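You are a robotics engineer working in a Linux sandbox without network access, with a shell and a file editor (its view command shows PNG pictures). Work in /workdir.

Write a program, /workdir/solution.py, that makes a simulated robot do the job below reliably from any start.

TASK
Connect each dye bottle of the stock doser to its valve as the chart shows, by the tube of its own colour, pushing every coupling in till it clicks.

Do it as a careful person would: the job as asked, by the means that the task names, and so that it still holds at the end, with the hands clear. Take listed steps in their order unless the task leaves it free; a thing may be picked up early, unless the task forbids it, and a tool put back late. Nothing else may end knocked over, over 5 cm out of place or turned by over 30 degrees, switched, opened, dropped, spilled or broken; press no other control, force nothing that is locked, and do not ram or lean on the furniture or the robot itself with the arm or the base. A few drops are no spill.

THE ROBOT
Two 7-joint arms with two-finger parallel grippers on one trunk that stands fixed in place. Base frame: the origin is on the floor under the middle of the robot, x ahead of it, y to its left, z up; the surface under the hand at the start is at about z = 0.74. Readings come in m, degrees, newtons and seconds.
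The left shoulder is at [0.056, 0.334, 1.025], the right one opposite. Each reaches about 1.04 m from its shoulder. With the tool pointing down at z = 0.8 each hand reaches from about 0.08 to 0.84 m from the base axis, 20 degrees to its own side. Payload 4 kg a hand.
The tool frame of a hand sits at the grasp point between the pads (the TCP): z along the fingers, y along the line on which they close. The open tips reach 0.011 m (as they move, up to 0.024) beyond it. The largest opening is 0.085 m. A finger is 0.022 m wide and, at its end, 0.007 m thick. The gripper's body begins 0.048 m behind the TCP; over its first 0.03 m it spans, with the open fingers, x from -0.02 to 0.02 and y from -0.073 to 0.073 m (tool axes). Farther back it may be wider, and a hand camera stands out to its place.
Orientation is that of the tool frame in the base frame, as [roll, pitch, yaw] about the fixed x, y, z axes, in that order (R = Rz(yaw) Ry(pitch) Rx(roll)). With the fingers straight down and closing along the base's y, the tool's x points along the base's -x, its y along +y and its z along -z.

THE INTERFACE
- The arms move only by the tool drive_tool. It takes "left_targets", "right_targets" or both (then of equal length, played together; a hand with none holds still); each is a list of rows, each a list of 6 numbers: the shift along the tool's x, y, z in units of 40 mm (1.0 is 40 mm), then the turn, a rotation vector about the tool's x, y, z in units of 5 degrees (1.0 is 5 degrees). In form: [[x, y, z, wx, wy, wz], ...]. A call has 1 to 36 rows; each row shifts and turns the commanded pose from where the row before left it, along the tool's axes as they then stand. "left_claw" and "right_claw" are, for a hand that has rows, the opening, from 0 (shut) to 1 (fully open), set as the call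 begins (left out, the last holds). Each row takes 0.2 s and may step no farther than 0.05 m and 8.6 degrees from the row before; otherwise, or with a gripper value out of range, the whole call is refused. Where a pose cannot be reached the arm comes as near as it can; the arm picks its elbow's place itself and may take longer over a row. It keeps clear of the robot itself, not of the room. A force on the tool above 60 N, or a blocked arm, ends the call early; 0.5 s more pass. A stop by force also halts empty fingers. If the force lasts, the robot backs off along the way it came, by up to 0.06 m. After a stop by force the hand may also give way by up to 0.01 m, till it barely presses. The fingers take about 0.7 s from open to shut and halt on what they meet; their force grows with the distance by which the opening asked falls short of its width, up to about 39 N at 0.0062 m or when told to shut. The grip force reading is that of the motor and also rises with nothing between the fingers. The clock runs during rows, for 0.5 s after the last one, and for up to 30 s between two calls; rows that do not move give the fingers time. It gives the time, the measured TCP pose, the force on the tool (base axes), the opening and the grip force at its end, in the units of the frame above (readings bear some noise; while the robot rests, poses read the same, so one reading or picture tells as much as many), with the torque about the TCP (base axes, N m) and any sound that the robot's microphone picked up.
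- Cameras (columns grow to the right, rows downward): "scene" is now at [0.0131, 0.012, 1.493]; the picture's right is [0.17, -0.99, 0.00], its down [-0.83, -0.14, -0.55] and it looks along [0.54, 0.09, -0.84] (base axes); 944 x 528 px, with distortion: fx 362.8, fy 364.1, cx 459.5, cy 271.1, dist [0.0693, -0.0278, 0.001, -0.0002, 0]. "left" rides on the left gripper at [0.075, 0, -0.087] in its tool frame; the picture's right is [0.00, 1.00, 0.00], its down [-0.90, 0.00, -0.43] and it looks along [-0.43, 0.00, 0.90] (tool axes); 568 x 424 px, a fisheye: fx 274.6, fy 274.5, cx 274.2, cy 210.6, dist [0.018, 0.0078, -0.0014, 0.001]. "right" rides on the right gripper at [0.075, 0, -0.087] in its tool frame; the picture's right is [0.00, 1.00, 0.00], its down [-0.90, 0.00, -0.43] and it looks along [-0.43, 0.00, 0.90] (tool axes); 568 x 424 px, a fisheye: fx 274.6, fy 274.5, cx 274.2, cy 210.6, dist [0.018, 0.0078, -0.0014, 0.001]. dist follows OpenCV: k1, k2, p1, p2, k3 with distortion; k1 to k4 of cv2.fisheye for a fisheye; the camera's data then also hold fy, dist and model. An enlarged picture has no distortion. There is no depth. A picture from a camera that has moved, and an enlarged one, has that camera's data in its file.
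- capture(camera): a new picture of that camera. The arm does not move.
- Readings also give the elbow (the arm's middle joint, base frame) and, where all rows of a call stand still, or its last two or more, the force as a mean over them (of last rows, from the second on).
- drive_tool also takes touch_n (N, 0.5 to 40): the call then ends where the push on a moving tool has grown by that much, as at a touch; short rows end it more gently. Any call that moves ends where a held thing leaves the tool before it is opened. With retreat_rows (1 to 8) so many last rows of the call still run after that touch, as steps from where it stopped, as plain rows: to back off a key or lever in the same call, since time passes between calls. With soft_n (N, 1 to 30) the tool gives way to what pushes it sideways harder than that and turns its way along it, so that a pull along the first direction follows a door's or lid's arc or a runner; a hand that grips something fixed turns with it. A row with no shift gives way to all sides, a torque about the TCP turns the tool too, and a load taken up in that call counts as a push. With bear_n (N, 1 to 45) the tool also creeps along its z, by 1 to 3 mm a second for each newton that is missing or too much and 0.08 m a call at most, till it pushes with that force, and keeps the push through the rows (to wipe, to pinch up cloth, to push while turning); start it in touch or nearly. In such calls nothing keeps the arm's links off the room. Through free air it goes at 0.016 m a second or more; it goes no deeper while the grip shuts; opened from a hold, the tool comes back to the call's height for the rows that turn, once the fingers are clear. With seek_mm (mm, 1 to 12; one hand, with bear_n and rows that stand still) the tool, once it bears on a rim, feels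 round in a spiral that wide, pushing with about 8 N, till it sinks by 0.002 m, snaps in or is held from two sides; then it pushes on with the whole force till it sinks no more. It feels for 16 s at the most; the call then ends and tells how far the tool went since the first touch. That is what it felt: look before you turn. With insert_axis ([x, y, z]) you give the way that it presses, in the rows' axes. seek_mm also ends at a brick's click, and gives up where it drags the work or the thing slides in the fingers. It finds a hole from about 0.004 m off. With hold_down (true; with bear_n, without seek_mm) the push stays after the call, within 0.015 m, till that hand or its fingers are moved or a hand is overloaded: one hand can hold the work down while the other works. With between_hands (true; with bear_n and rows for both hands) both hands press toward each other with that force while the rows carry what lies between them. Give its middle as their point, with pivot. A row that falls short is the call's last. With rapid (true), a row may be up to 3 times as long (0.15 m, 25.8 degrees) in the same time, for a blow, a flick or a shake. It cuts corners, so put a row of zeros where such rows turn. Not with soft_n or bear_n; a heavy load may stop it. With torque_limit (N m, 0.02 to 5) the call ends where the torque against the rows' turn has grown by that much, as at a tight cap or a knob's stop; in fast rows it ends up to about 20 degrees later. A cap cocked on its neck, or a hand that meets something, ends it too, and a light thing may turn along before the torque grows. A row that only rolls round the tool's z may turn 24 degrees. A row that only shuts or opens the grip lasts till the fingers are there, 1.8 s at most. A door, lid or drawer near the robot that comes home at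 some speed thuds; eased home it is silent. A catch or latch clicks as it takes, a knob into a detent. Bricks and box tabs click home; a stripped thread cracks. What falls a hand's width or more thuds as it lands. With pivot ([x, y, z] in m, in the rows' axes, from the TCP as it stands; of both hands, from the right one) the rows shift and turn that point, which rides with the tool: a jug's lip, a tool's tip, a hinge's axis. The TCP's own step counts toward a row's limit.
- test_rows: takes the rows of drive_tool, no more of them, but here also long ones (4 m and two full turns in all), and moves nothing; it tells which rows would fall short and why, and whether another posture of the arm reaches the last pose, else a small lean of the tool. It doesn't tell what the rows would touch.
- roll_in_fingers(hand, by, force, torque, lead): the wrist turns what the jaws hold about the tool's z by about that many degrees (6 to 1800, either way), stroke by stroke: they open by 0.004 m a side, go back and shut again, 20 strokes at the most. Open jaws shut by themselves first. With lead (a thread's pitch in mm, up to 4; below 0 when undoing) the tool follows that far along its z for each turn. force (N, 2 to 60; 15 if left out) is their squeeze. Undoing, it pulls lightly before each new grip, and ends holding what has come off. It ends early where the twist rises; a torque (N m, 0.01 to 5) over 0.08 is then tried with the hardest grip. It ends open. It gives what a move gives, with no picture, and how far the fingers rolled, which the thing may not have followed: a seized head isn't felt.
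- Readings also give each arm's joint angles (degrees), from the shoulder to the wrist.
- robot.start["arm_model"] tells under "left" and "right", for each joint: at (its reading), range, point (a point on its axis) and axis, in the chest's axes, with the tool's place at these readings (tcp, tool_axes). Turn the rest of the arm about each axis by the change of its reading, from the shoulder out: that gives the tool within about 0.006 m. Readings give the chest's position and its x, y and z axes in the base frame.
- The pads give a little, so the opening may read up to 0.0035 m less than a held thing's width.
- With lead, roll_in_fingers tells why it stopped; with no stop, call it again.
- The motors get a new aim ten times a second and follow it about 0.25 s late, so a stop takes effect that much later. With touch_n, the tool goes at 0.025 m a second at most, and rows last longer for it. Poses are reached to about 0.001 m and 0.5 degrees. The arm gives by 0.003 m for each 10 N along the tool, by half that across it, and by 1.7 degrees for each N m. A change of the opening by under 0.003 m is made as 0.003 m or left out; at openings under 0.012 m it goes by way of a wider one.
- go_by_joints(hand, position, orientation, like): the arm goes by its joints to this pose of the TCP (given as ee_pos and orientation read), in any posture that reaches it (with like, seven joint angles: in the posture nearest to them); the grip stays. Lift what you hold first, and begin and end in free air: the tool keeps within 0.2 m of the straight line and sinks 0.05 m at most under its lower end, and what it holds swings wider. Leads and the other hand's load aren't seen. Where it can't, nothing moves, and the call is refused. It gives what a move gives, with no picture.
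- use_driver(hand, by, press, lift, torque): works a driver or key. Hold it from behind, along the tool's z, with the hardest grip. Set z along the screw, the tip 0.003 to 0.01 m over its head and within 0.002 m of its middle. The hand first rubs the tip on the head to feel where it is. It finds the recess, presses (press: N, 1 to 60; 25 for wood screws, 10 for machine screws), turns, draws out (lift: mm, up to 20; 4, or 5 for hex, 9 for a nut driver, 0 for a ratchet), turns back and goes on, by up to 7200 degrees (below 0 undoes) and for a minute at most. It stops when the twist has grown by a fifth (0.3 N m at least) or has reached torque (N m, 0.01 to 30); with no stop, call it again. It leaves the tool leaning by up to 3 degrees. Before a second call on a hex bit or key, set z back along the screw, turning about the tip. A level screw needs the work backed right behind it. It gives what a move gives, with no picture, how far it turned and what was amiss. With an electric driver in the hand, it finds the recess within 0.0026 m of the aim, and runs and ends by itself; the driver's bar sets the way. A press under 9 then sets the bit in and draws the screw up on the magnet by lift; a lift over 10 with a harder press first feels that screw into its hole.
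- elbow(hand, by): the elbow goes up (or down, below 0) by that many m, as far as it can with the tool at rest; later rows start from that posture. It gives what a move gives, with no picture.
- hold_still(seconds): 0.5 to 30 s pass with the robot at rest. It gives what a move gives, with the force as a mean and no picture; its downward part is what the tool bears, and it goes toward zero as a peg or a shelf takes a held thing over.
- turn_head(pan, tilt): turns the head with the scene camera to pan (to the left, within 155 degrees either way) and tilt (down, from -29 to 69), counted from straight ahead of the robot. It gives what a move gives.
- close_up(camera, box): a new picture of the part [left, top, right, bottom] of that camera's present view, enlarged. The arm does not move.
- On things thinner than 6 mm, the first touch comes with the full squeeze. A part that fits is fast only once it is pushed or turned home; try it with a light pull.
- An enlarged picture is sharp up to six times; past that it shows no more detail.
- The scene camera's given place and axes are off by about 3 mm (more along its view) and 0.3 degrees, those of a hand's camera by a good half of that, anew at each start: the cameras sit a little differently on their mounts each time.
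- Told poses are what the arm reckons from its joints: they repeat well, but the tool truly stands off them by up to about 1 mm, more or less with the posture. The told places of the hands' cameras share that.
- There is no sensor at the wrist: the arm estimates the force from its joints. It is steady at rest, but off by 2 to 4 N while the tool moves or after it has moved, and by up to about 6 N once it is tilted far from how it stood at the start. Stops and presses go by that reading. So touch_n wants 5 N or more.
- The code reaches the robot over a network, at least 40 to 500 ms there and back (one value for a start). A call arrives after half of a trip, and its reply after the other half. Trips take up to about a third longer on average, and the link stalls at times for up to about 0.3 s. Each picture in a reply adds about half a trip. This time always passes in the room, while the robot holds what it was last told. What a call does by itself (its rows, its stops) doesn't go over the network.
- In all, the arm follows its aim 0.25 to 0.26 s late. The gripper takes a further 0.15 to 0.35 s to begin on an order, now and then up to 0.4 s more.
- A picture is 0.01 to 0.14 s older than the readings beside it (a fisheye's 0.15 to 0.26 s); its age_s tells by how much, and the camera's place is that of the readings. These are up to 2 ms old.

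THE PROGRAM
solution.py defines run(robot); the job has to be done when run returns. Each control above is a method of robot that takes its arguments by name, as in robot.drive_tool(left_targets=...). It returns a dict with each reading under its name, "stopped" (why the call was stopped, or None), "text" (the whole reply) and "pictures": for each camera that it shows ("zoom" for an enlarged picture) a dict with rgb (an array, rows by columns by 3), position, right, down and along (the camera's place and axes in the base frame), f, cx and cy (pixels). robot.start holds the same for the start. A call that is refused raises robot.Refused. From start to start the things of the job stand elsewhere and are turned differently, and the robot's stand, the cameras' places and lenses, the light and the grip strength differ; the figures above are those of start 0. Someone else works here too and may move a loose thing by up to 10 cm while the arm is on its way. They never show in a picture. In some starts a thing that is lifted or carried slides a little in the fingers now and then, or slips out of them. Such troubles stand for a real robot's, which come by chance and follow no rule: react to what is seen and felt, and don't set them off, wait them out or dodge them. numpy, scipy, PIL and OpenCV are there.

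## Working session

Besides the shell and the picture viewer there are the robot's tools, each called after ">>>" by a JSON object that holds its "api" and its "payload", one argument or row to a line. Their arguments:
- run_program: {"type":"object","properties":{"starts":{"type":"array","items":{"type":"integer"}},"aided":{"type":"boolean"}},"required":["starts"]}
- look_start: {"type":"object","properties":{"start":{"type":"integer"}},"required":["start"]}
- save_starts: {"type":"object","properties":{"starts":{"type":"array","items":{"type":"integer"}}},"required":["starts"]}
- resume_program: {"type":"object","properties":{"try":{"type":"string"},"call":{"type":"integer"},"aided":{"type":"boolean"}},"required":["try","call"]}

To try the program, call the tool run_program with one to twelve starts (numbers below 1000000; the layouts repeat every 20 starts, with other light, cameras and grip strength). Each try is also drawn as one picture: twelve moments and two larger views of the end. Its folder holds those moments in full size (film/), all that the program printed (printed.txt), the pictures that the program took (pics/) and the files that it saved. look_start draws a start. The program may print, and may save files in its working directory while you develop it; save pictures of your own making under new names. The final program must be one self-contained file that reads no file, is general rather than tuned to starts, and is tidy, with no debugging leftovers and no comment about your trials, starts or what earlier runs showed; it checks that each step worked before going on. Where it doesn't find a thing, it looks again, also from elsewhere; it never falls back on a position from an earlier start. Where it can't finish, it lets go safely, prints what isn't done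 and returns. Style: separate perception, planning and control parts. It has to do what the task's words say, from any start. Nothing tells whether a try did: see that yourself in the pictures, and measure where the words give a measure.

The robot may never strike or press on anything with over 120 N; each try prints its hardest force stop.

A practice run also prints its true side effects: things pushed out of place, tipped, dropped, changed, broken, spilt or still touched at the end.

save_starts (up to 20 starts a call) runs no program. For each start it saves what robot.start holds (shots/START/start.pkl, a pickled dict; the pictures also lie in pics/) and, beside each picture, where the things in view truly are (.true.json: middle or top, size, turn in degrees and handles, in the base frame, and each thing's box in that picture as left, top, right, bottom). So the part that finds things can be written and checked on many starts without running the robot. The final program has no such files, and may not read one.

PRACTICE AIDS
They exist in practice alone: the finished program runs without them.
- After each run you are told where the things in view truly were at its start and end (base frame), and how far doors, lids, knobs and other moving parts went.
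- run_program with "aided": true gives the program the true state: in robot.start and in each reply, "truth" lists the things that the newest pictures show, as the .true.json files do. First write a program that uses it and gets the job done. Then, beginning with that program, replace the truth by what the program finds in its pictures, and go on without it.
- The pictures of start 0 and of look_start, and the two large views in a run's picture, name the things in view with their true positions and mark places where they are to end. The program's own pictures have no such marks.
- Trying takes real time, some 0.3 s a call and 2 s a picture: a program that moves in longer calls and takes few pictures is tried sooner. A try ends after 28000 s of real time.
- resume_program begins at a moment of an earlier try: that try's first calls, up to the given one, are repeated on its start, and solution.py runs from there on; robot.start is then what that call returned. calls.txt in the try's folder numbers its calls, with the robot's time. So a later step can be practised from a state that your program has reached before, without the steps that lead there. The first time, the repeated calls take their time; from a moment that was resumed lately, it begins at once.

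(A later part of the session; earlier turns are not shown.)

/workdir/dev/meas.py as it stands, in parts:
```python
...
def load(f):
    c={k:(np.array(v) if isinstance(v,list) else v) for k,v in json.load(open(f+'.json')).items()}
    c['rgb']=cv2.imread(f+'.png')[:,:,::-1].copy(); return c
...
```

View /workdir/view/t.png

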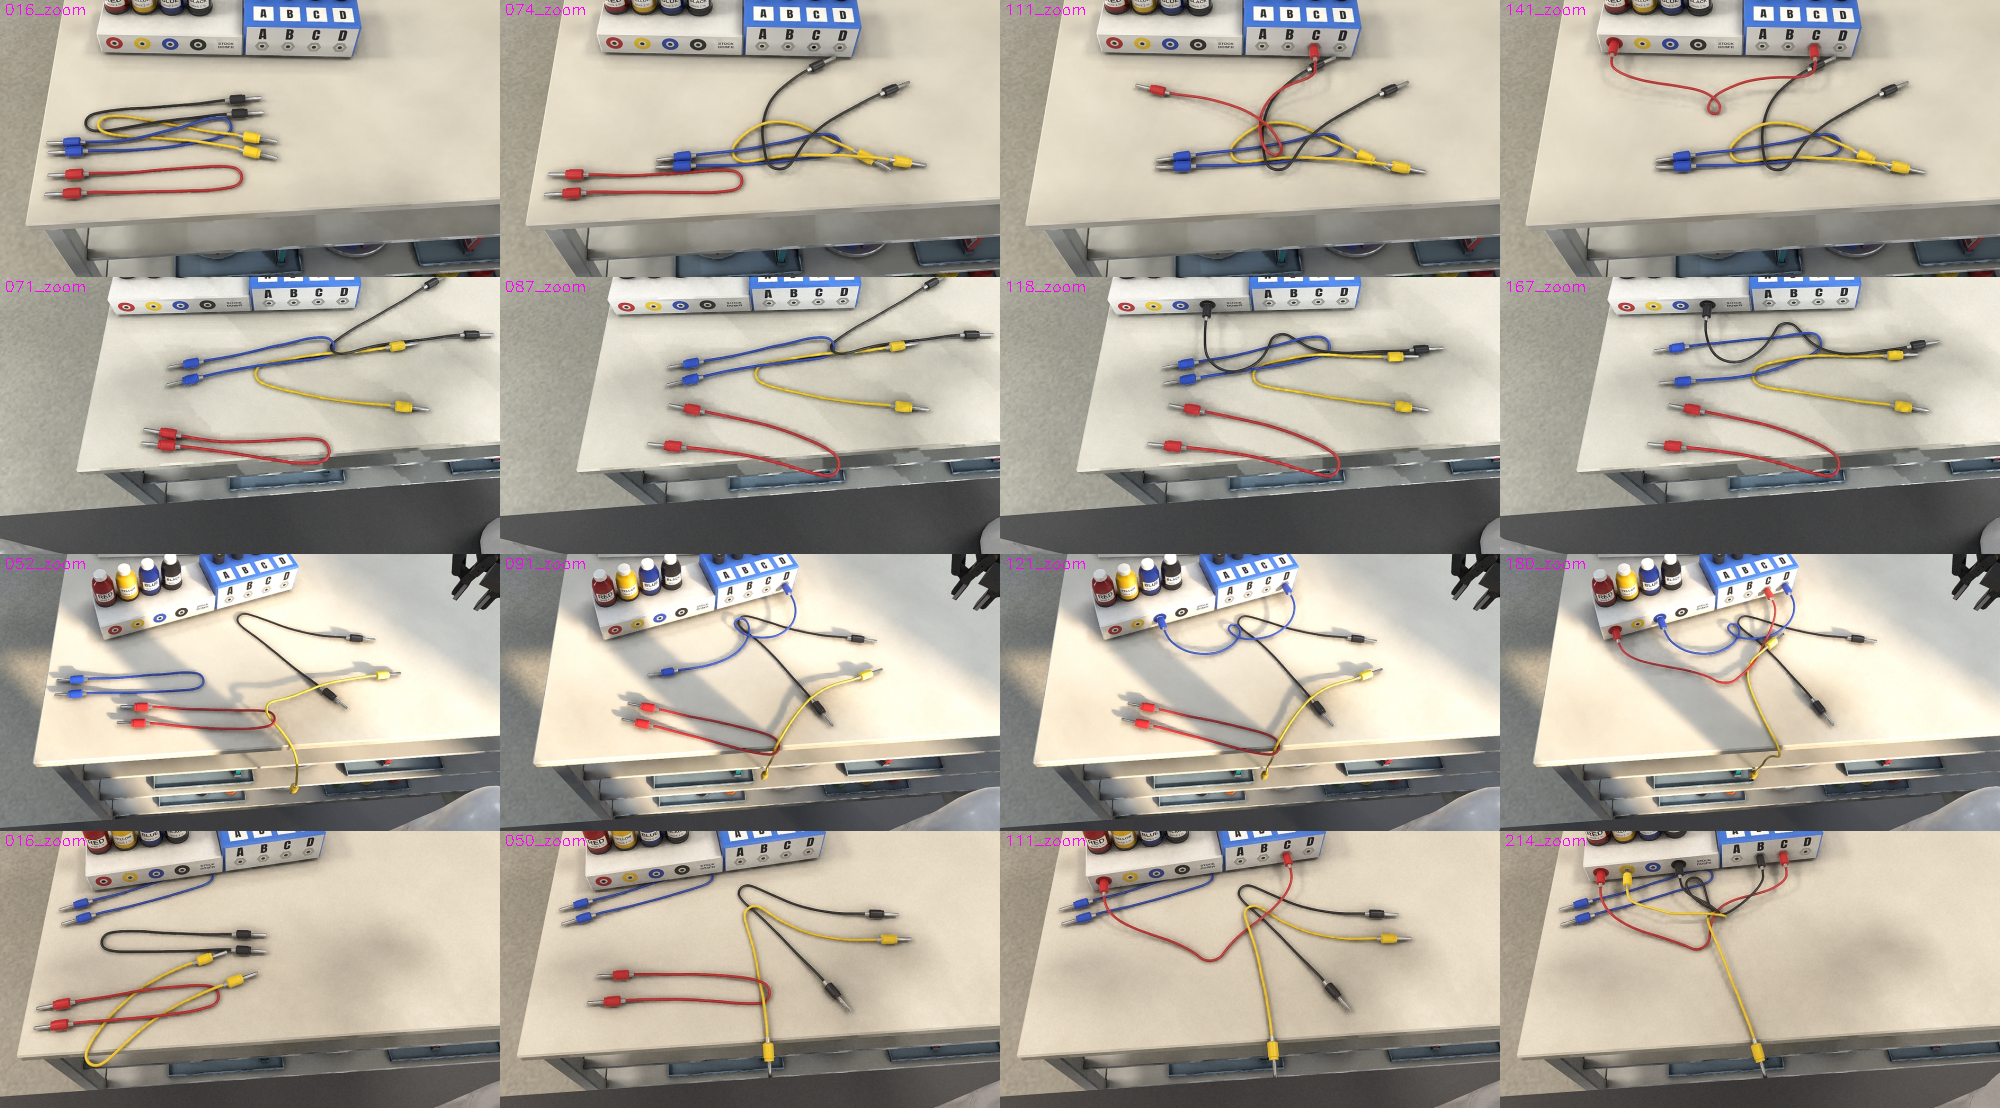

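```bash
mkdir -p /workdir/sim && cd /workdir/sim && cat > tubes.py <<'E'
"""My own rough model of the tubes, for comparing strategies. Table top at z=0, base x/y."""
import mujoco, numpy as np, json, cv2
from scipy.spatial.transform import Rotation as R
COL=('red','yellow','blue','black'); N=20; LEN=0.53
BOT=dict(red=.21,yellow=.158,blue=.106,black=.054); VAL=dict(red=-.1615,yellow=-.0655,blue=-.2095,black=-.1135)
def unit(h): return np.array([np.cos(np.radians(h)),np.sin(np.radians(h)),0])
def wrap(a): return (a+180)%360-180
def layout(s):
    T=json.load(open(f'/workdir/shots/{s}/pics/000_scene.true.json'))['things']
    D=[t for t in T if t['name']=='stock doser'][0]; h=D['yaw']+90
    face=np.array(D['centre'])-0.063*unit(h); face[2]=0; U={}
    for c in COL:
        cs=np.array([t['centre'] for t in T if t['name']==c+' coupling']); tb=[t for t in T if t['name']==c+' dosing tube']
        m=cs.mean(0); w=m-np.array(tb[0]['centre']); hd=np.degrees(np.arctan2(w[1],w[0]))
        p=m-0.0127*unit(hd); U[c]=(p[:2],hd)
    near=min(U['red'][0][0]-0.06,face[0]-0.33); left=max(U['blue'][0][1],U['red'][0][1])+0.065
    return dict(face=face,h=h,U=U,near=near,left=left)
def rest():
    l=LEN/N; turn=np.zeros(N+1); m=N//2
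    turn[m-1:m+2]=(48,90,48); turn[[m-4,m+4]]=-3
    return l,turn
class Sim:
    def __init__(s,lay,EI=1.5e-4,w=0.022,mc=0.008,mu=0.7,GJ=0.7,seed=0,only=COL):
        s.lay=lay; l,turn=rest(); s.l=l; rng=np.random.default_rng(seed); k=EI/l; s.cols=only
        hd=np.cumsum(turn)[:N]; gap=l*np.sin(np.radians(hd)).sum()
        def coup(name,sg): # body x axis: sg*pin direction
            return f'''<geom type="cylinder" size=".0085" fromto="{-sg*.013} 0 0 {sg*.016} 0 0" mass="{mc*.75}" condim="6" friction="{mu} 1e-3 1e-4"/><geom type="capsule" size=".003" fromto="{sg*.016} 0 0 {sg*.042} 0 0" mass="{mc*.2}"/><geom type="capsule" size=".0037" fromto="{-sg*.018} 0 0 {-sg*.013} 0 0" mass="{mc*.05}"/><site name="{name}" quat="{'1 0 0 0' if sg>0 else '0 0 0 1'}"/>'''
        b=''; eq=''
        J=f'<joint type="ball" stiffness="{k}" damping="{k*0.04}" armature="{k*1e-4}"/>'
        for c in only:
            p,h=lay['U'][c]; h=h+rng.normal(0,2); p=np.r_[p+rng.normal(0,.004,2),0]+unit(h+90)*gap/2+(0,0,.0165)
            q=R.from_euler('yz',(3.0,h+180),degrees=True).as_quat(scalar_first=True)
            b+=f'<body name="{c}0" pos="{p[0]} {p[1]} {p[2]}" quat="{q[0]} {q[1]} {q[2]} {q[3]}"><freejoint/>'+coup(c+'0',-1)
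            for i in range(N):
                b+=f'<body name="{c}_{i}" pos="{.0215 if i==0 else l} 0 0" euler="0 0 {turn[i]}">'+(J if i else J.replace(f'stiffness="{k}"',f'stiffness="{2*k}"'))+f'<geom type="capsule" size=".0025" fromto="0 0 0 {l} 0 0" mass="{w*l}"/>'
            b+=f'<body name="{c}1" pos="{l+.0215} 0 0">'+J.replace('<joint','<joint pos="-.0215 0 0"').replace(f'stiffness="{k}"',f'stiffness="{2*k}"')+coup(c+'1',1)+'</body>'*(N+2)
            for e in '01':
                b+=f'<body name="m{c}{e}" mocap="true"><site name="m{c}{e}"/></body>'
                eq+=f'<weld name="{c}{e}" site1="{c}{e}" site2="m{c}{e}" active="false" solref="0.006 1" solimp="0.99 0.999 0.001" torquescale="0.05"/>'
        f=lay['face']+0.06*unit(lay['h'])
        x=f'''<mujoco><option timestep="0.003" integrator="implicitfast" iterations="30" tolerance="1e-6" cone="pyramidal" jacobian="sparse"/>
        <default><geom friction="{mu} 1e-3 1e-5" solref="0.008 1" solimp="0.97 0.995 0.001"/></default><worldbody>
        <geom type="box" pos="{lay['near']+.5} {lay['left']-.8} -.015" size=".5 .8 .015"/>
        <geom type="box" pos="{f[0]} {f[1]} .044" size=".06 .24 .04" euler="0 0 {lay['h']}"/>
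        <body name="hand" mocap="true" pos="0 0 1"><geom type="box" pos="0 .016 .05" size=".011 .006 .056"/><geom type="box" pos="0 -.016 .05" size=".011 .006 .056"/></body>
        {b}</worldbody><equality>{eq}</equality></mujoco>'''
        s.m=mujoco.MjModel.from_xml_string(x); s.d=mujoco.MjData(s.m); s.plugged={}; s.frames=[]; s.fmax=0
        s.step(0.8)
    def step(s,t): mujoco.mj_step(s.m,s.d,int(t/0.003))
    def pos(s,e): return s.d.site(e).xpos.copy()
    def mat(s,e): return s.d.site(e).xmat.reshape(3,3).copy()
    def head(s,e): a=s.mat(e)[:,0]; return np.degrees(np.arctan2(a[1],a[0]))
    def line(s,c): return np.array([s.d.body(f'{c}_{i}').xpos for i in range(N)]+[s.pos(c+'1')-.0215*s.mat(c+'1')[:,0]])
    def dense(s,c):
        P=s.line(c); t=np.linspace(0,N,5*N+1); return np.stack([np.interp(t,np.arange(N+1),P[:,k]) for k in range(3)],1)
    def loc(s,p): v=p-s.lay['face']; return np.array([v@unit(s.lay['h']+90),-v@unit(s.lay['h']),v[2]])
    def world(s,l,o,z): return s.lay['face']+l*unit(s.lay['h']+90)-o*unit(s.lay['h'])+(0,0,z)
    def ends(s,c): return sorted([e for e in (c+'0',c+'1') if e not in s.plugged],key=lambda e:s.loc(s.pos(e))[1])
    def grab(s,e):
        s.e=e; s.p=s.pos(e); s.h=s.head(e); A=s.mat(e); s.tilt=np.degrees(np.arcsin(A[2,0]))
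        s.roll=(R.from_euler('yz',(-s.tilt,s.h),degrees=True).inv()*R.from_matrix(A))
        s._set(); s.d.eq_active[s.m.equality(e).id]=1
    def _set(s,hand=True):
        i=s.m.body('m'+s.e).mocapid[0]; s.d.mocap_pos[i]=s.p
        s.d.mocap_quat[i]=(R.from_euler('yz',(-s.tilt,s.h),degrees=True)*s.roll).as_quat(scalar_first=True)
    def move(s,p,h=None,v=0.13):
        p0,h0,t0=s.p.copy(),s.h,s.tilt; h=h0 if h is None else h
        n=int(max(np.linalg.norm(p-p0)/v,abs(h-h0)/90,0.1)/0.012)+1
        for a in np.arange(1,n+1)/n:
            s.p=p0+(p-p0)*a; s.h=h0+(h-h0)*a; s.tilt=t0*(1-a); s._set(); mujoco.mj_step(s.m,s.d,4)
        s.step(0.09)
        rows=(s.d.efc_type==0)&(s.d.efc_id==s.m.equality(s.e).id); s.fmax=max(s.fmax,np.linalg.norm(s.d.efc_force[rows][:3]))
    def drop(s): s.d.eq_active[s.m.equality(s.e).id]=0; s.step(0.4)
    def plug(s,e,slot,z=0.077,via=(),turn=0):
        s.grab(e); H=s.h+wrap(s.lay['h']-s.h)+turn; s.move(np.r_[s.p[:2],z]); h0=s.h
        for p,share in via: s.move(s.world(*p),h0+(H-h0)*share)
        s.move(s.world(slot,.073,z),H); s.move(s.world(slot,.073,.033)); s.move(s.world(slot,.047,.033))
        s.plugged[e]=slot
        for g in range(s.m.ngeom):
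            if s.m.geom_bodyid[g]==s.m.body(e).id and abs(s.m.geom_size[g,0]-.003)<1e-5: s.m.geom_contype[g]=s.m.geom_conaffinity[g]=0
        s.move(s.world(slot,.0175,.033)); s.step(0.2)
    def carry(s,e,p,h,z=0.032):
        s.grab(e); s.move(np.r_[s.p[:2],z]); s.move(np.r_[p[:2],z],s.h+wrap(h-s.h)); s.move(np.r_[p[:2],.0087]); s.drop()
    def state(s,e):
        """. clean, c crowded (pin is free), B buried, D at the doser, E off the table"""
        p=s.pos(e); A=s.mat(e); h=s.head(e)
        if p[2]<0.002 or p[0]<s.lay['near']-.005 or p[1]>s.lay['left']+.005: return 'E'
        l,o,_=s.loc(p); across=abs(np.sin(np.radians(h-s.lay['h'])))
        if abs(l)<.29 and o<.035+.04*across: return 'D'
        pts=[]
        for c in s.cols:
            P=s.dense(c); pts.append(P[6:] if e==c+'0' else P[:-6] if e==c+'1' else P)
            for k in '01':
                if c+k!=e:
                    q,B=s.pos(c+k),s.mat(c+k); sd=unit(s.head(c+k)+90)
                    pts+=[q+np.outer(np.linspace(-.013,.016,5),B[:,0])+d*sd for d in (-.006,0,.006)]+[q+np.outer([.025,.035,.043],B[:,0])]
        P=np.concatenate(pts)-p; a,b=P@unit(h),np.abs(P@unit(h+90))
        if not ((abs(a)<.014)&(b<.021)).any() and p[2]<.012: return '.'
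        if not ((abs(a-.033)<.013)&(b<.015)).any(): return 'c'
        return 'B'
    def draw(s,label='',sc=420):
        W,H=int(.85*sc),int(.56*sc); im=np.full((H,W,3),150,np.uint8); f=s.lay['face']
        def px(p): return tuple(int(v*16) for v in ((f[1]+.38-p[1])*sc,(f[0]+.08-p[0])*sc))
        cv2.fillPoly(im,[np.array([px(p) for p in ((s.lay['near'],s.lay['left']),(2,s.lay['left']),(2,-2),(s.lay['near'],-2))])],(225,230,235),shift=4)
        cv2.fillPoly(im,[np.array([px(s.world(l,o,0)) for l,o in ((.24,0),(-.24,0),(-.24,-.12),(.24,-.12))])],(200,180,160),shift=4)
        segs=[]; C=dict(red=(30,30,200),yellow=(0,190,230),blue=(200,70,20),black=(30,30,30))
        for c in s.cols:
            P=s.dense(c); segs+=[((a[2]+b[2])/2,a,b,C[c],2) for a,b in zip(P,P[1:])]
            for k in '01':
                p,x=s.pos(c+k),s.mat(c+k)[:,0]; segs+=[(p[2]-1e-4,p-.021*x,p+.044*x,(130,130,130),2),(p[2],p-.008*x,p+.009*x,C[c],6)]
        for z,a,b,c,t in sorted(segs,key=lambda x:x[0]): cv2.line(im,px(a),px(b),c,t,cv2.LINE_AA,4)
        cv2.putText(im,label,(3,H-5),0,.42,(160,0,160),1,cv2.LINE_AA); s.frames.append(im); return im
def sheet(rows,path='/workdir/view/t.png'):
    n=max(map(len,rows)); cv2.imwrite(path,np.vstack([np.hstack(r+[r[0]*0]*(n-len(r))) for r in rows]))
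E
cat > cal.py <<'E'
from tubes import *; import time,sys
from multiprocessing import Pool
def job(kw):
    t=time.time(); fr=[]
    S=Sim(layout(0),only=('black','red'),**kw); S.draw(str(kw))
    S.carry(S.ends('black')[0],np.array([.517,-.278]),-90); S.draw('draw')
    S.plug(S.ends('red')[0],VAL['red']); S.draw('redval'); S.plug(S.ends('red')[0],BOT['red']); S.draw(f'{time.time()-t:.0f}s'); fr+=S.frames
    S=Sim(layout(0),only=('black',),**kw); S.plug(S.ends('black')[0],BOT['black']); S.draw('blabot')
    return fr+S.frames
if __name__=='__main__':
    sheet(Pool(2).map(job,[dict(),dict(EI=4e-4),dict(EI=1e-3),dict(EI=4e-4,mc=.02)]))
E
time python cal.py
```

```text
real	0m13.935s
user	0m25.118s
sys	0m0.220s
```

View /workdir/view/t.png

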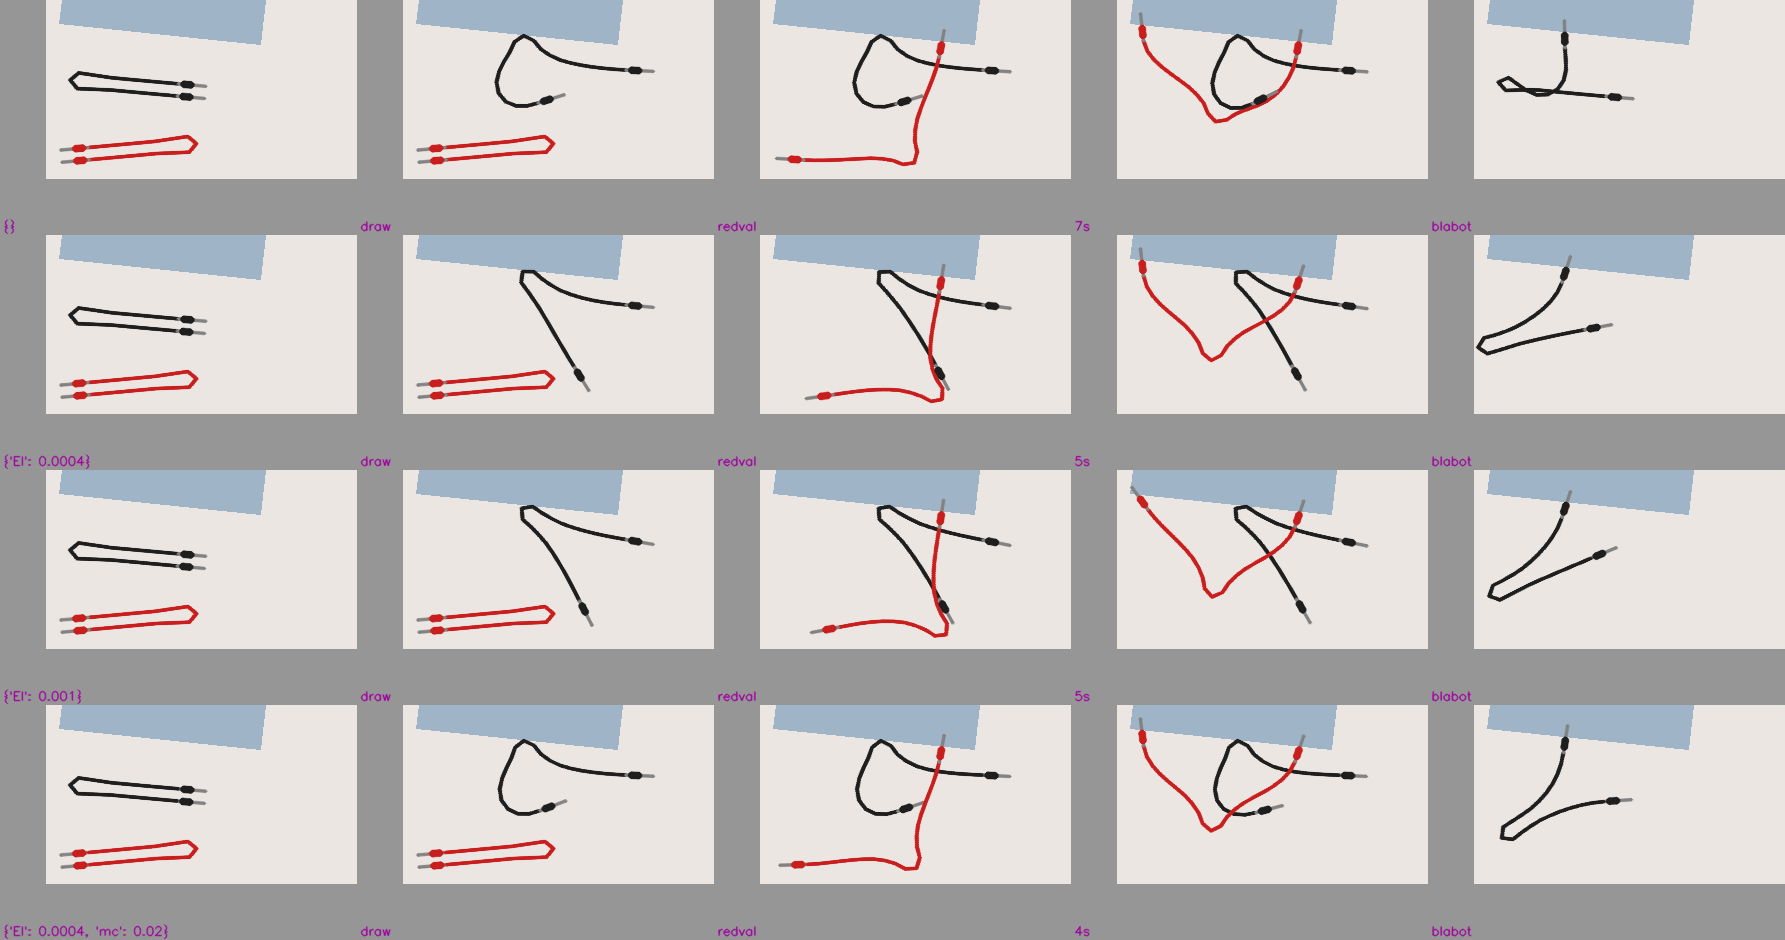

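```bash
cd /workdir && ls -la . src dev sim && wc -l src/*.py && cat sim/tubes.py && cat sim/cal.py
```

```text
.:
total 112
drwxr-xr-x 11 agent agent  4096 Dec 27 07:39 .
drwxr-xr-x 22 root  root   4096 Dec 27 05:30 ..
drwxr-xr-x  2 agent agent  4096 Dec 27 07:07 __pycache__
drwxr-xr-x  2 agent agent  4096 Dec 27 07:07 dev
drwxr-xr-x  2 agent agent  4096 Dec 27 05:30 pics
drwxr-xr-x 39 agent agent  4096 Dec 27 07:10 runs
drwxr-xr-x 22 agent agent  4096 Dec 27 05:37 shots
drwxr-xr-x  2 agent agent  4096 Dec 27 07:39 sim
-rw-r--r--  1 agent agent 67693 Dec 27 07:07 solution.py
drwxr-xr-x  2 agent agent  4096 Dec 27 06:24 src
drwxr-xr-x  3 agent agent  4096 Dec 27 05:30 start0
drwxr-xr-x  2 agent agent  4096 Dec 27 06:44 view

dev:
total 156
drwxr-xr-x  2 agent agent  4096 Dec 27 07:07 .
drwxr-xr-x 11 agent agent  4096 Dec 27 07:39 ..
-rw-r--r--  1 agent agent  2817 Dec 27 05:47 base.py
-rw-r--r--  1 agent agent  1524 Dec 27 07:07 brief.py
-rwxr-xr-x  1 agent agent   248 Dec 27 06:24 build.sh
-rw-r--r--  1 agent agent  4394 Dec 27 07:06 debug_tail.py
-rw-r--r--  1 agent agent   624 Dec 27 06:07 ld.py
-rw-r--r--  1 agent agent 63213 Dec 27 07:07 lib_all.py
-rw-r--r--  1 agent agent  1380 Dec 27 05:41 meas.py
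-rw-r--r--  1 agent agent   662 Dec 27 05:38 montage.py
-rw-r--r--  1 agent agent   630 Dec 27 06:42 sheet.py
-rw-r--r--  1 agent agent  1325 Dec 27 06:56 slips.py
-rw-r--r--  1 agent agent   966 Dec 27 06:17 t_black.py
-rw-r--r--  1 agent agent  1583 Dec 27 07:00 t_cal.py
-rw-r--r--  1 agent agent  1644 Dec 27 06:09 t_coup.py
-rw-r--r--  1 agent agent   452 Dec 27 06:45 t_cross.py
-rw-r--r--  1 agent agent   957 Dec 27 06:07 t_doser.py
-rw-r--r--  1 agent agent  1400 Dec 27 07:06 t_hold.py
-rw-r--r--  1 agent agent  1795 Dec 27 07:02 t_hold2.py
-rw-r--r--  1 agent agent  1092 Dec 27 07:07 t_plan.py
-rw-r--r--  1 agent agent  1031 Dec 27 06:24 t_scene.py
-rw-r--r--  1 agent agent   599 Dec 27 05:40 tile.py
-rw-r--r--  1 agent agent  2067 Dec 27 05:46 tri.py

sim:
total 24
drwxr-xr-x  2 agent agent 4096 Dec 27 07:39 .
drwxr-xr-x 11 agent agent 4096 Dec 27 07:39 ..
-rw-r--r--  1 agent agent  624 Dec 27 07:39 cal.py
-rw-r--r--  1 agent agent 8635 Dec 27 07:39 tubes.py

src:
total 84
drwxr-xr-x  2 agent agent  4096 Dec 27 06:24 .
drwxr-xr-x 11 agent agent  4096 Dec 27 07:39 ..
-rw-r--r--  1 agent agent  4359 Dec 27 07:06 a_head.py
-rw-r--r--  1 agent agent 15107 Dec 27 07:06 b_see.py
-rw-r--r--  1 agent agent  9427 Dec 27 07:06 c_see.py
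-rw-r--r--  1 agent agent  2148 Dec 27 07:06 d_see.py
-rw-r--r--  1 agent agent 12170 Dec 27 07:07 e_plan.py
-rw-r--r--  1 agent agent  6239 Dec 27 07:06 f_ctl.py
-rw-r--r--  1 agent agent 13849 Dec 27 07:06 g_job.py
  140 src/a_head.py
  311 src/b_see.py
  185 src/c_see.py
   39 src/d_see.py
  262 src/e_plan.py
  138 src/f_ctl.py
  280 src/g_job.py
 1355 total
"""My own rough model of the tubes, for comparing strategies. Table top at z=0, base x/y."""
import mujoco, numpy as np, json, cv2
from scipy.spatial.transform import Rotation as R
COL=('red','yellow','blue','black'); N=20; LEN=0.53
BOT=dict(red=.21,yellow=.158,blue=.106,black=.054); VAL=dict(red=-.1615,yellow=-.0655,blue=-.2095,black=-.1135)
def unit(h): return np.array([np.cos(np.radians(h)),np.sin(np.radians(h)),0])
def wrap(a): return (a+180)%360-180
def layout(s):
    T=json.load(open(f'/workdir/shots/{s}/pics/000_scene.true.json'))['things']
    D=[t for t in T if t['name']=='stock doser'][0]; h=D['yaw']+90
    face=np.array(D['centre'])-0.063*unit(h); face[2]=0; U={}
    for c in COL:
        cs=np.array([t['centre'] for t in T if t['name']==c+' coupling']); tb=[t for t in T if t['name']==c+' dosing tube']
        m=cs.mean(0); w=m-np.array(tb[0]['centre']); hd=np.degrees(np.arctan2(w[1],w[0]))
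        p=m-0.0127*unit(hd); U[c]=(p[:2],hd)
    near=min(U['red'][0][0]-0.06,face[0]-0.33); left=max(U['blue'][0][1],U['red'][0][1])+0.065
    return dict(face=face,h=h,U=U,near=near,left=left)
def rest():
    l=LEN/N; turn=np.zeros(N+1); m=N//2
    turn[m-1:m+2]=(48,90,48); turn[[m-4,m+4]]=-3
    return l,turn
class Sim:
    def __init__(s,lay,EI=1.5e-4,w=0.022,mc=0.008,mu=0.7,GJ=0.7,seed=0,only=COL):
        s.lay=lay; l,turn=rest(); s.l=l; rng=np.random.default_rng(seed); k=EI/l; s.cols=only
        hd=np.cumsum(turn)[:N]; gap=l*np.sin(np.radians(hd)).sum()
        def coup(name,sg): # body x axis: sg*pin direction
            return f'''<geom type="cylinder" size=".0085" fromto="{-sg*.013} 0 0 {sg*.016} 0 0" mass="{mc*.75}" condim="6" friction="{mu} 1e-3 1e-4"/><geom type="capsule" size=".003" fromto="{sg*.016} 0 0 {sg*.042} 0 0" mass="{mc*.2}"/><geom type="capsule" size=".0037" fromto="{-sg*.018} 0 0 {-sg*.013} 0 0" mass="{mc*.05}"/><site name="{name}" quat="{'1 0 0 0' if sg>0 else '0 0 0 1'}"/>'''
        b=''; eq=''
        J=f'<joint type="ball" stiffness="{k}" damping="{k*0.04}" armature="{k*1e-4}"/>'
        for c in only:
            p,h=lay['U'][c]; h=h+rng.normal(0,2); p=np.r_[p+rng.normal(0,.004,2),0]+unit(h+90)*gap/2+(0,0,.0165)
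            q=R.from_euler('yz',(3.0,h+180),degrees=True).as_quat(scalar_first=True)
            b+=f'<body name="{c}0" pos="{p[0]} {p[1]} {p[2]}" quat="{q[0]} {q[1]} {q[2]} {q[3]}"><freejoint/>'+coup(c+'0',-1)
            for i in range(N):
                b+=f'<body name="{c}_{i}" pos="{.0215 if i==0 else l} 0 0" euler="0 0 {turn[i]}">'+(J if i else J.replace(f'stiffness="{k}"',f'stiffness="{2*k}"'))+f'<geom type="capsule" size=".0025" fromto="0 0 0 {l} 0 0" mass="{w*l}"/>'
            b+=f'<body name="{c}1" pos="{l+.0215} 0 0">'+J.replace('<joint','<joint pos="-.0215 0 0"').replace(f'stiffness="{k}"',f'stiffness="{2*k}"')+coup(c+'1',1)+'</body>'*(N+2)
            for e in '01':
                b+=f'<body name="m{c}{e}" mocap="true"><site name="m{c}{e}"/></body>'
                eq+=f'<weld name="{c}{e}" site1="{c}{e}" site2="m{c}{e}" active="false" solref="0.006 1" solimp="0.99 0.999 0.001" torquescale="0.05"/>'
        f=lay['face']+0.06*unit(lay['h'])
        x=f'''<mujoco><option timestep="0.003" integrator="implicitfast" iterations="30" tolerance="1e-6" cone="pyramidal" jacobian="sparse"/>
        <default><geom friction="{mu} 1e-3 1e-5" solref="0.008 1" solimp="0.97 0.995 0.001"/></default><worldbody>
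        <geom type="box" pos="{lay['near']+.5} {lay['left']-.8} -.015" size=".5 .8 .015"/>
        <geom type="box" pos="{f[0]} {f[1]} .044" size=".06 .24 .04" euler="0 0 {lay['h']}"/>
        <body name="hand" mocap="true" pos="0 0 1"><geom type="box" pos="0 .016 .05" size=".011 .006 .056"/><geom type="box" pos="0 -.016 .05" size=".011 .006 .056"/></body>
        {b}</worldbody><equality>{eq}</equality></mujoco>'''
        s.m=mujoco.MjModel.from_xml_string(x); s.d=mujoco.MjData(s.m); s.plugged={}; s.frames=[]; s.fmax=0
        s.step(0.8)
    def step(s,t): mujoco.mj_step(s.m,s.d,int(t/0.003))
    def pos(s,e): return s.d.site(e).xpos.copy()
    def mat(s,e): return s.d.site(e).xmat.reshape(3,3).copy()
    def head(s,e): a=s.mat(e)[:,0]; return np.degrees(np.arctan2(a[1],a[0]))
    def line(s,c): return np.array([s.d.body(f'{c}_{i}').xpos for i in range(N)]+[s.pos(c+'1')-.0215*s.mat(c+'1')[:,0]])
    def dense(s,c):
        P=s.line(c); t=np.linspace(0,N,5*N+1); return np.stack([np.interp(t,np.arange(N+1),P[:,k]) for k in range(3)],1)
    def loc(s,p): v=p-s.lay['face']; return np.array([v@unit(s.lay['h']+90),-v@unit(s.lay['h']),v[2]])
    def world(s,l,o,z): return s.lay['face']+l*unit(s.lay['h']+90)-o*unit(s.lay['h'])+(0,0,z)
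    def ends(s,c): return sorted([e for e in (c+'0',c+'1') if e not in s.plugged],key=lambda e:s.loc(s.pos(e))[1])
    def grab(s,e):
        s.e=e; s.p=s.pos(e); s.h=s.head(e); A=s.mat(e); s.tilt=np.degrees(np.arcsin(A[2,0]))
        s.roll=(R.from_euler('yz',(-s.tilt,s.h),degrees=True).inv()*R.from_matrix(A))
        s._set(); s.d.eq_active[s.m.equality(e).id]=1
    def _set(s,hand=True):
        i=s.m.body('m'+s.e).mocapid[0]; s.d.mocap_pos[i]=s.p
        s.d.mocap_quat[i]=(R.from_euler('yz',(-s.tilt,s.h),degrees=True)*s.roll).as_quat(scalar_first=True)
    def move(s,p,h=None,v=0.13):
        p0,h0,t0=s.p.copy(),s.h,s.tilt; h=h0 if h is None else h
        n=int(max(np.linalg.norm(p-p0)/v,abs(h-h0)/90,0.1)/0.012)+1
        for a in np.arange(1,n+1)/n:
            s.p=p0+(p-p0)*a; s.h=h0+(h-h0)*a; s.tilt=t0*(1-a); s._set(); mujoco.mj_step(s.m,s.d,4)
        s.step(0.09)
        rows=(s.d.efc_type==0)&(s.d.efc_id==s.m.equality(s.e).id); s.fmax=max(s.fmax,np.linalg.norm(s.d.efc_force[rows][:3]))
    def drop(s): s.d.eq_active[s.m.equality(s.e).id]=0; s.step(0.4)
    def plug(s,e,slot,z=0.077,via=(),turn=0):
        s.grab(e); H=s.h+wrap(s.lay['h']-s.h)+turn; s.move(np.r_[s.p[:2],z]); h0=s.h
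        for p,share in via: s.move(s.world(*p),h0+(H-h0)*share)
        s.move(s.world(slot,.073,z),H); s.move(s.world(slot,.073,.033)); s.move(s.world(slot,.047,.033))
        s.plugged[e]=slot
        for g in range(s.m.ngeom):
            if s.m.geom_bodyid[g]==s.m.body(e).id and abs(s.m.geom_size[g,0]-.003)<1e-5: s.m.geom_contype[g]=s.m.geom_conaffinity[g]=0
        s.move(s.world(slot,.0175,.033)); s.step(0.2)
    def carry(s,e,p,h,z=0.032):
        s.grab(e); s.move(np.r_[s.p[:2],z]); s.move(np.r_[p[:2],z],s.h+wrap(h-s.h)); s.move(np.r_[p[:2],.0087]); s.drop()
    def state(s,e):
        """. clean, c crowded (pin is free), B buried, D at the doser, E off the table"""
        p=s.pos(e); A=s.mat(e); h=s.head(e)
        if p[2]<0.002 or p[0]<s.lay['near']-.005 or p[1]>s.lay['left']+.005: return 'E'
        l,o,_=s.loc(p); across=abs(np.sin(np.radians(h-s.lay['h'])))
        if abs(l)<.29 and o<.035+.04*across: return 'D'
        pts=[]
        for c in s.cols:
            P=s.dense(c); pts.append(P[6:] if e==c+'0' else P[:-6] if e==c+'1' else P)
            for k in '01':
                if c+k!=e:
                    q,B=s.pos(c+k),s.mat(c+k); sd=unit(s.head(c+k)+90)
                    pts+=[q+np.outer(np.linspace(-.013,.016,5),B[:,0])+d*sd for d in (-.006,0,.006)]+[q+np.outer([.025,.035,.043],B[:,0])]
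        P=np.concatenate(pts)-p; a,b=P@unit(h),np.abs(P@unit(h+90))
        if not ((abs(a)<.014)&(b<.021)).any() and p[2]<.012: return '.'
        if not ((abs(a-.033)<.013)&(b<.015)).any(): return 'c'
        return 'B'
    def draw(s,label='',sc=420):
        W,H=int(.85*sc),int(.56*sc); im=np.full((H,W,3),150,np.uint8); f=s.lay['face']
        def px(p): return tuple(int(v*16) for v in ((f[1]+.38-p[1])*sc,(f[0]+.08-p[0])*sc))
        cv2.fillPoly(im,[np.array([px(p) for p in ((s.lay['near'],s.lay['left']),(2,s.lay['left']),(2,-2),(s.lay['near'],-2))])],(225,230,235),shift=4)
        cv2.fillPoly(im,[np.array([px(s.world(l,o,0)) for l,o in ((.24,0),(-.24,0),(-.24,-.12),(.24,-.12))])],(200,180,160),shift=4)
        segs=[]; C=dict(red=(30,30,200),yellow=(0,190,230),blue=(200,70,20),black=(30,30,30))
        for c in s.cols:
            P=s.dense(c); segs+=[((a[2]+b[2])/2,a,b,C[c],2) for a,b in zip(P,P[1:])]
            for k in '01':
                p,x=s.pos(c+k),s.mat(c+k)[:,0]; segs+=[(p[2]-1e-4,p-.021*x,p+.044*x,(130,130,130),2),(p[2],p-.008*x,p+.009*x,C[c],6)]
        for z,a,b,c,t in sorted(segs,key=lambda x:x[0]): cv2.line(im,px(a),px(b),c,t,cv2.LINE_AA,4)
        cv2.putText(im,label,(3,H-5),0,.42,(160,0,160),1,cv2.LINE_AA); s.frames.append(im); return im
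def sheet(rows,path='/workdir/view/t.png'):
    n=max(map(len,rows)); cv2.imwrite(path,np.vstack([np.hstack(r+[r[0]*0]*(n-len(r))) for r in rows]))
from tubes import *; import time,sys
from multiprocessing import Pool
def job(kw):
    t=time.time(); fr=[]
    S=Sim(layout(0),only=('black','red'),**kw); S.draw(str(kw))
    S.carry(S.ends('black')[0],np.array([.517,-.278]),-90); S.draw('draw')
    S.plug(S.ends('red')[0],VAL['red']); S.draw('redval'); S.plug(S.ends('red')[0],BOT['red']); S.draw(f'{time.time()-t:.0f}s'); fr+=S.frames
    S=Sim(layout(0),only=('black',),**kw); S.plug(S.ends('black')[0],BOT['black']); S.draw('blabot')
    return fr+S.frames
if __name__=='__main__':
    sheet(Pool(2).map(job,[dict(),dict(EI=4e-4),dict(EI=1e-3),dict(EI=4e-4,mc=.02)]))
```

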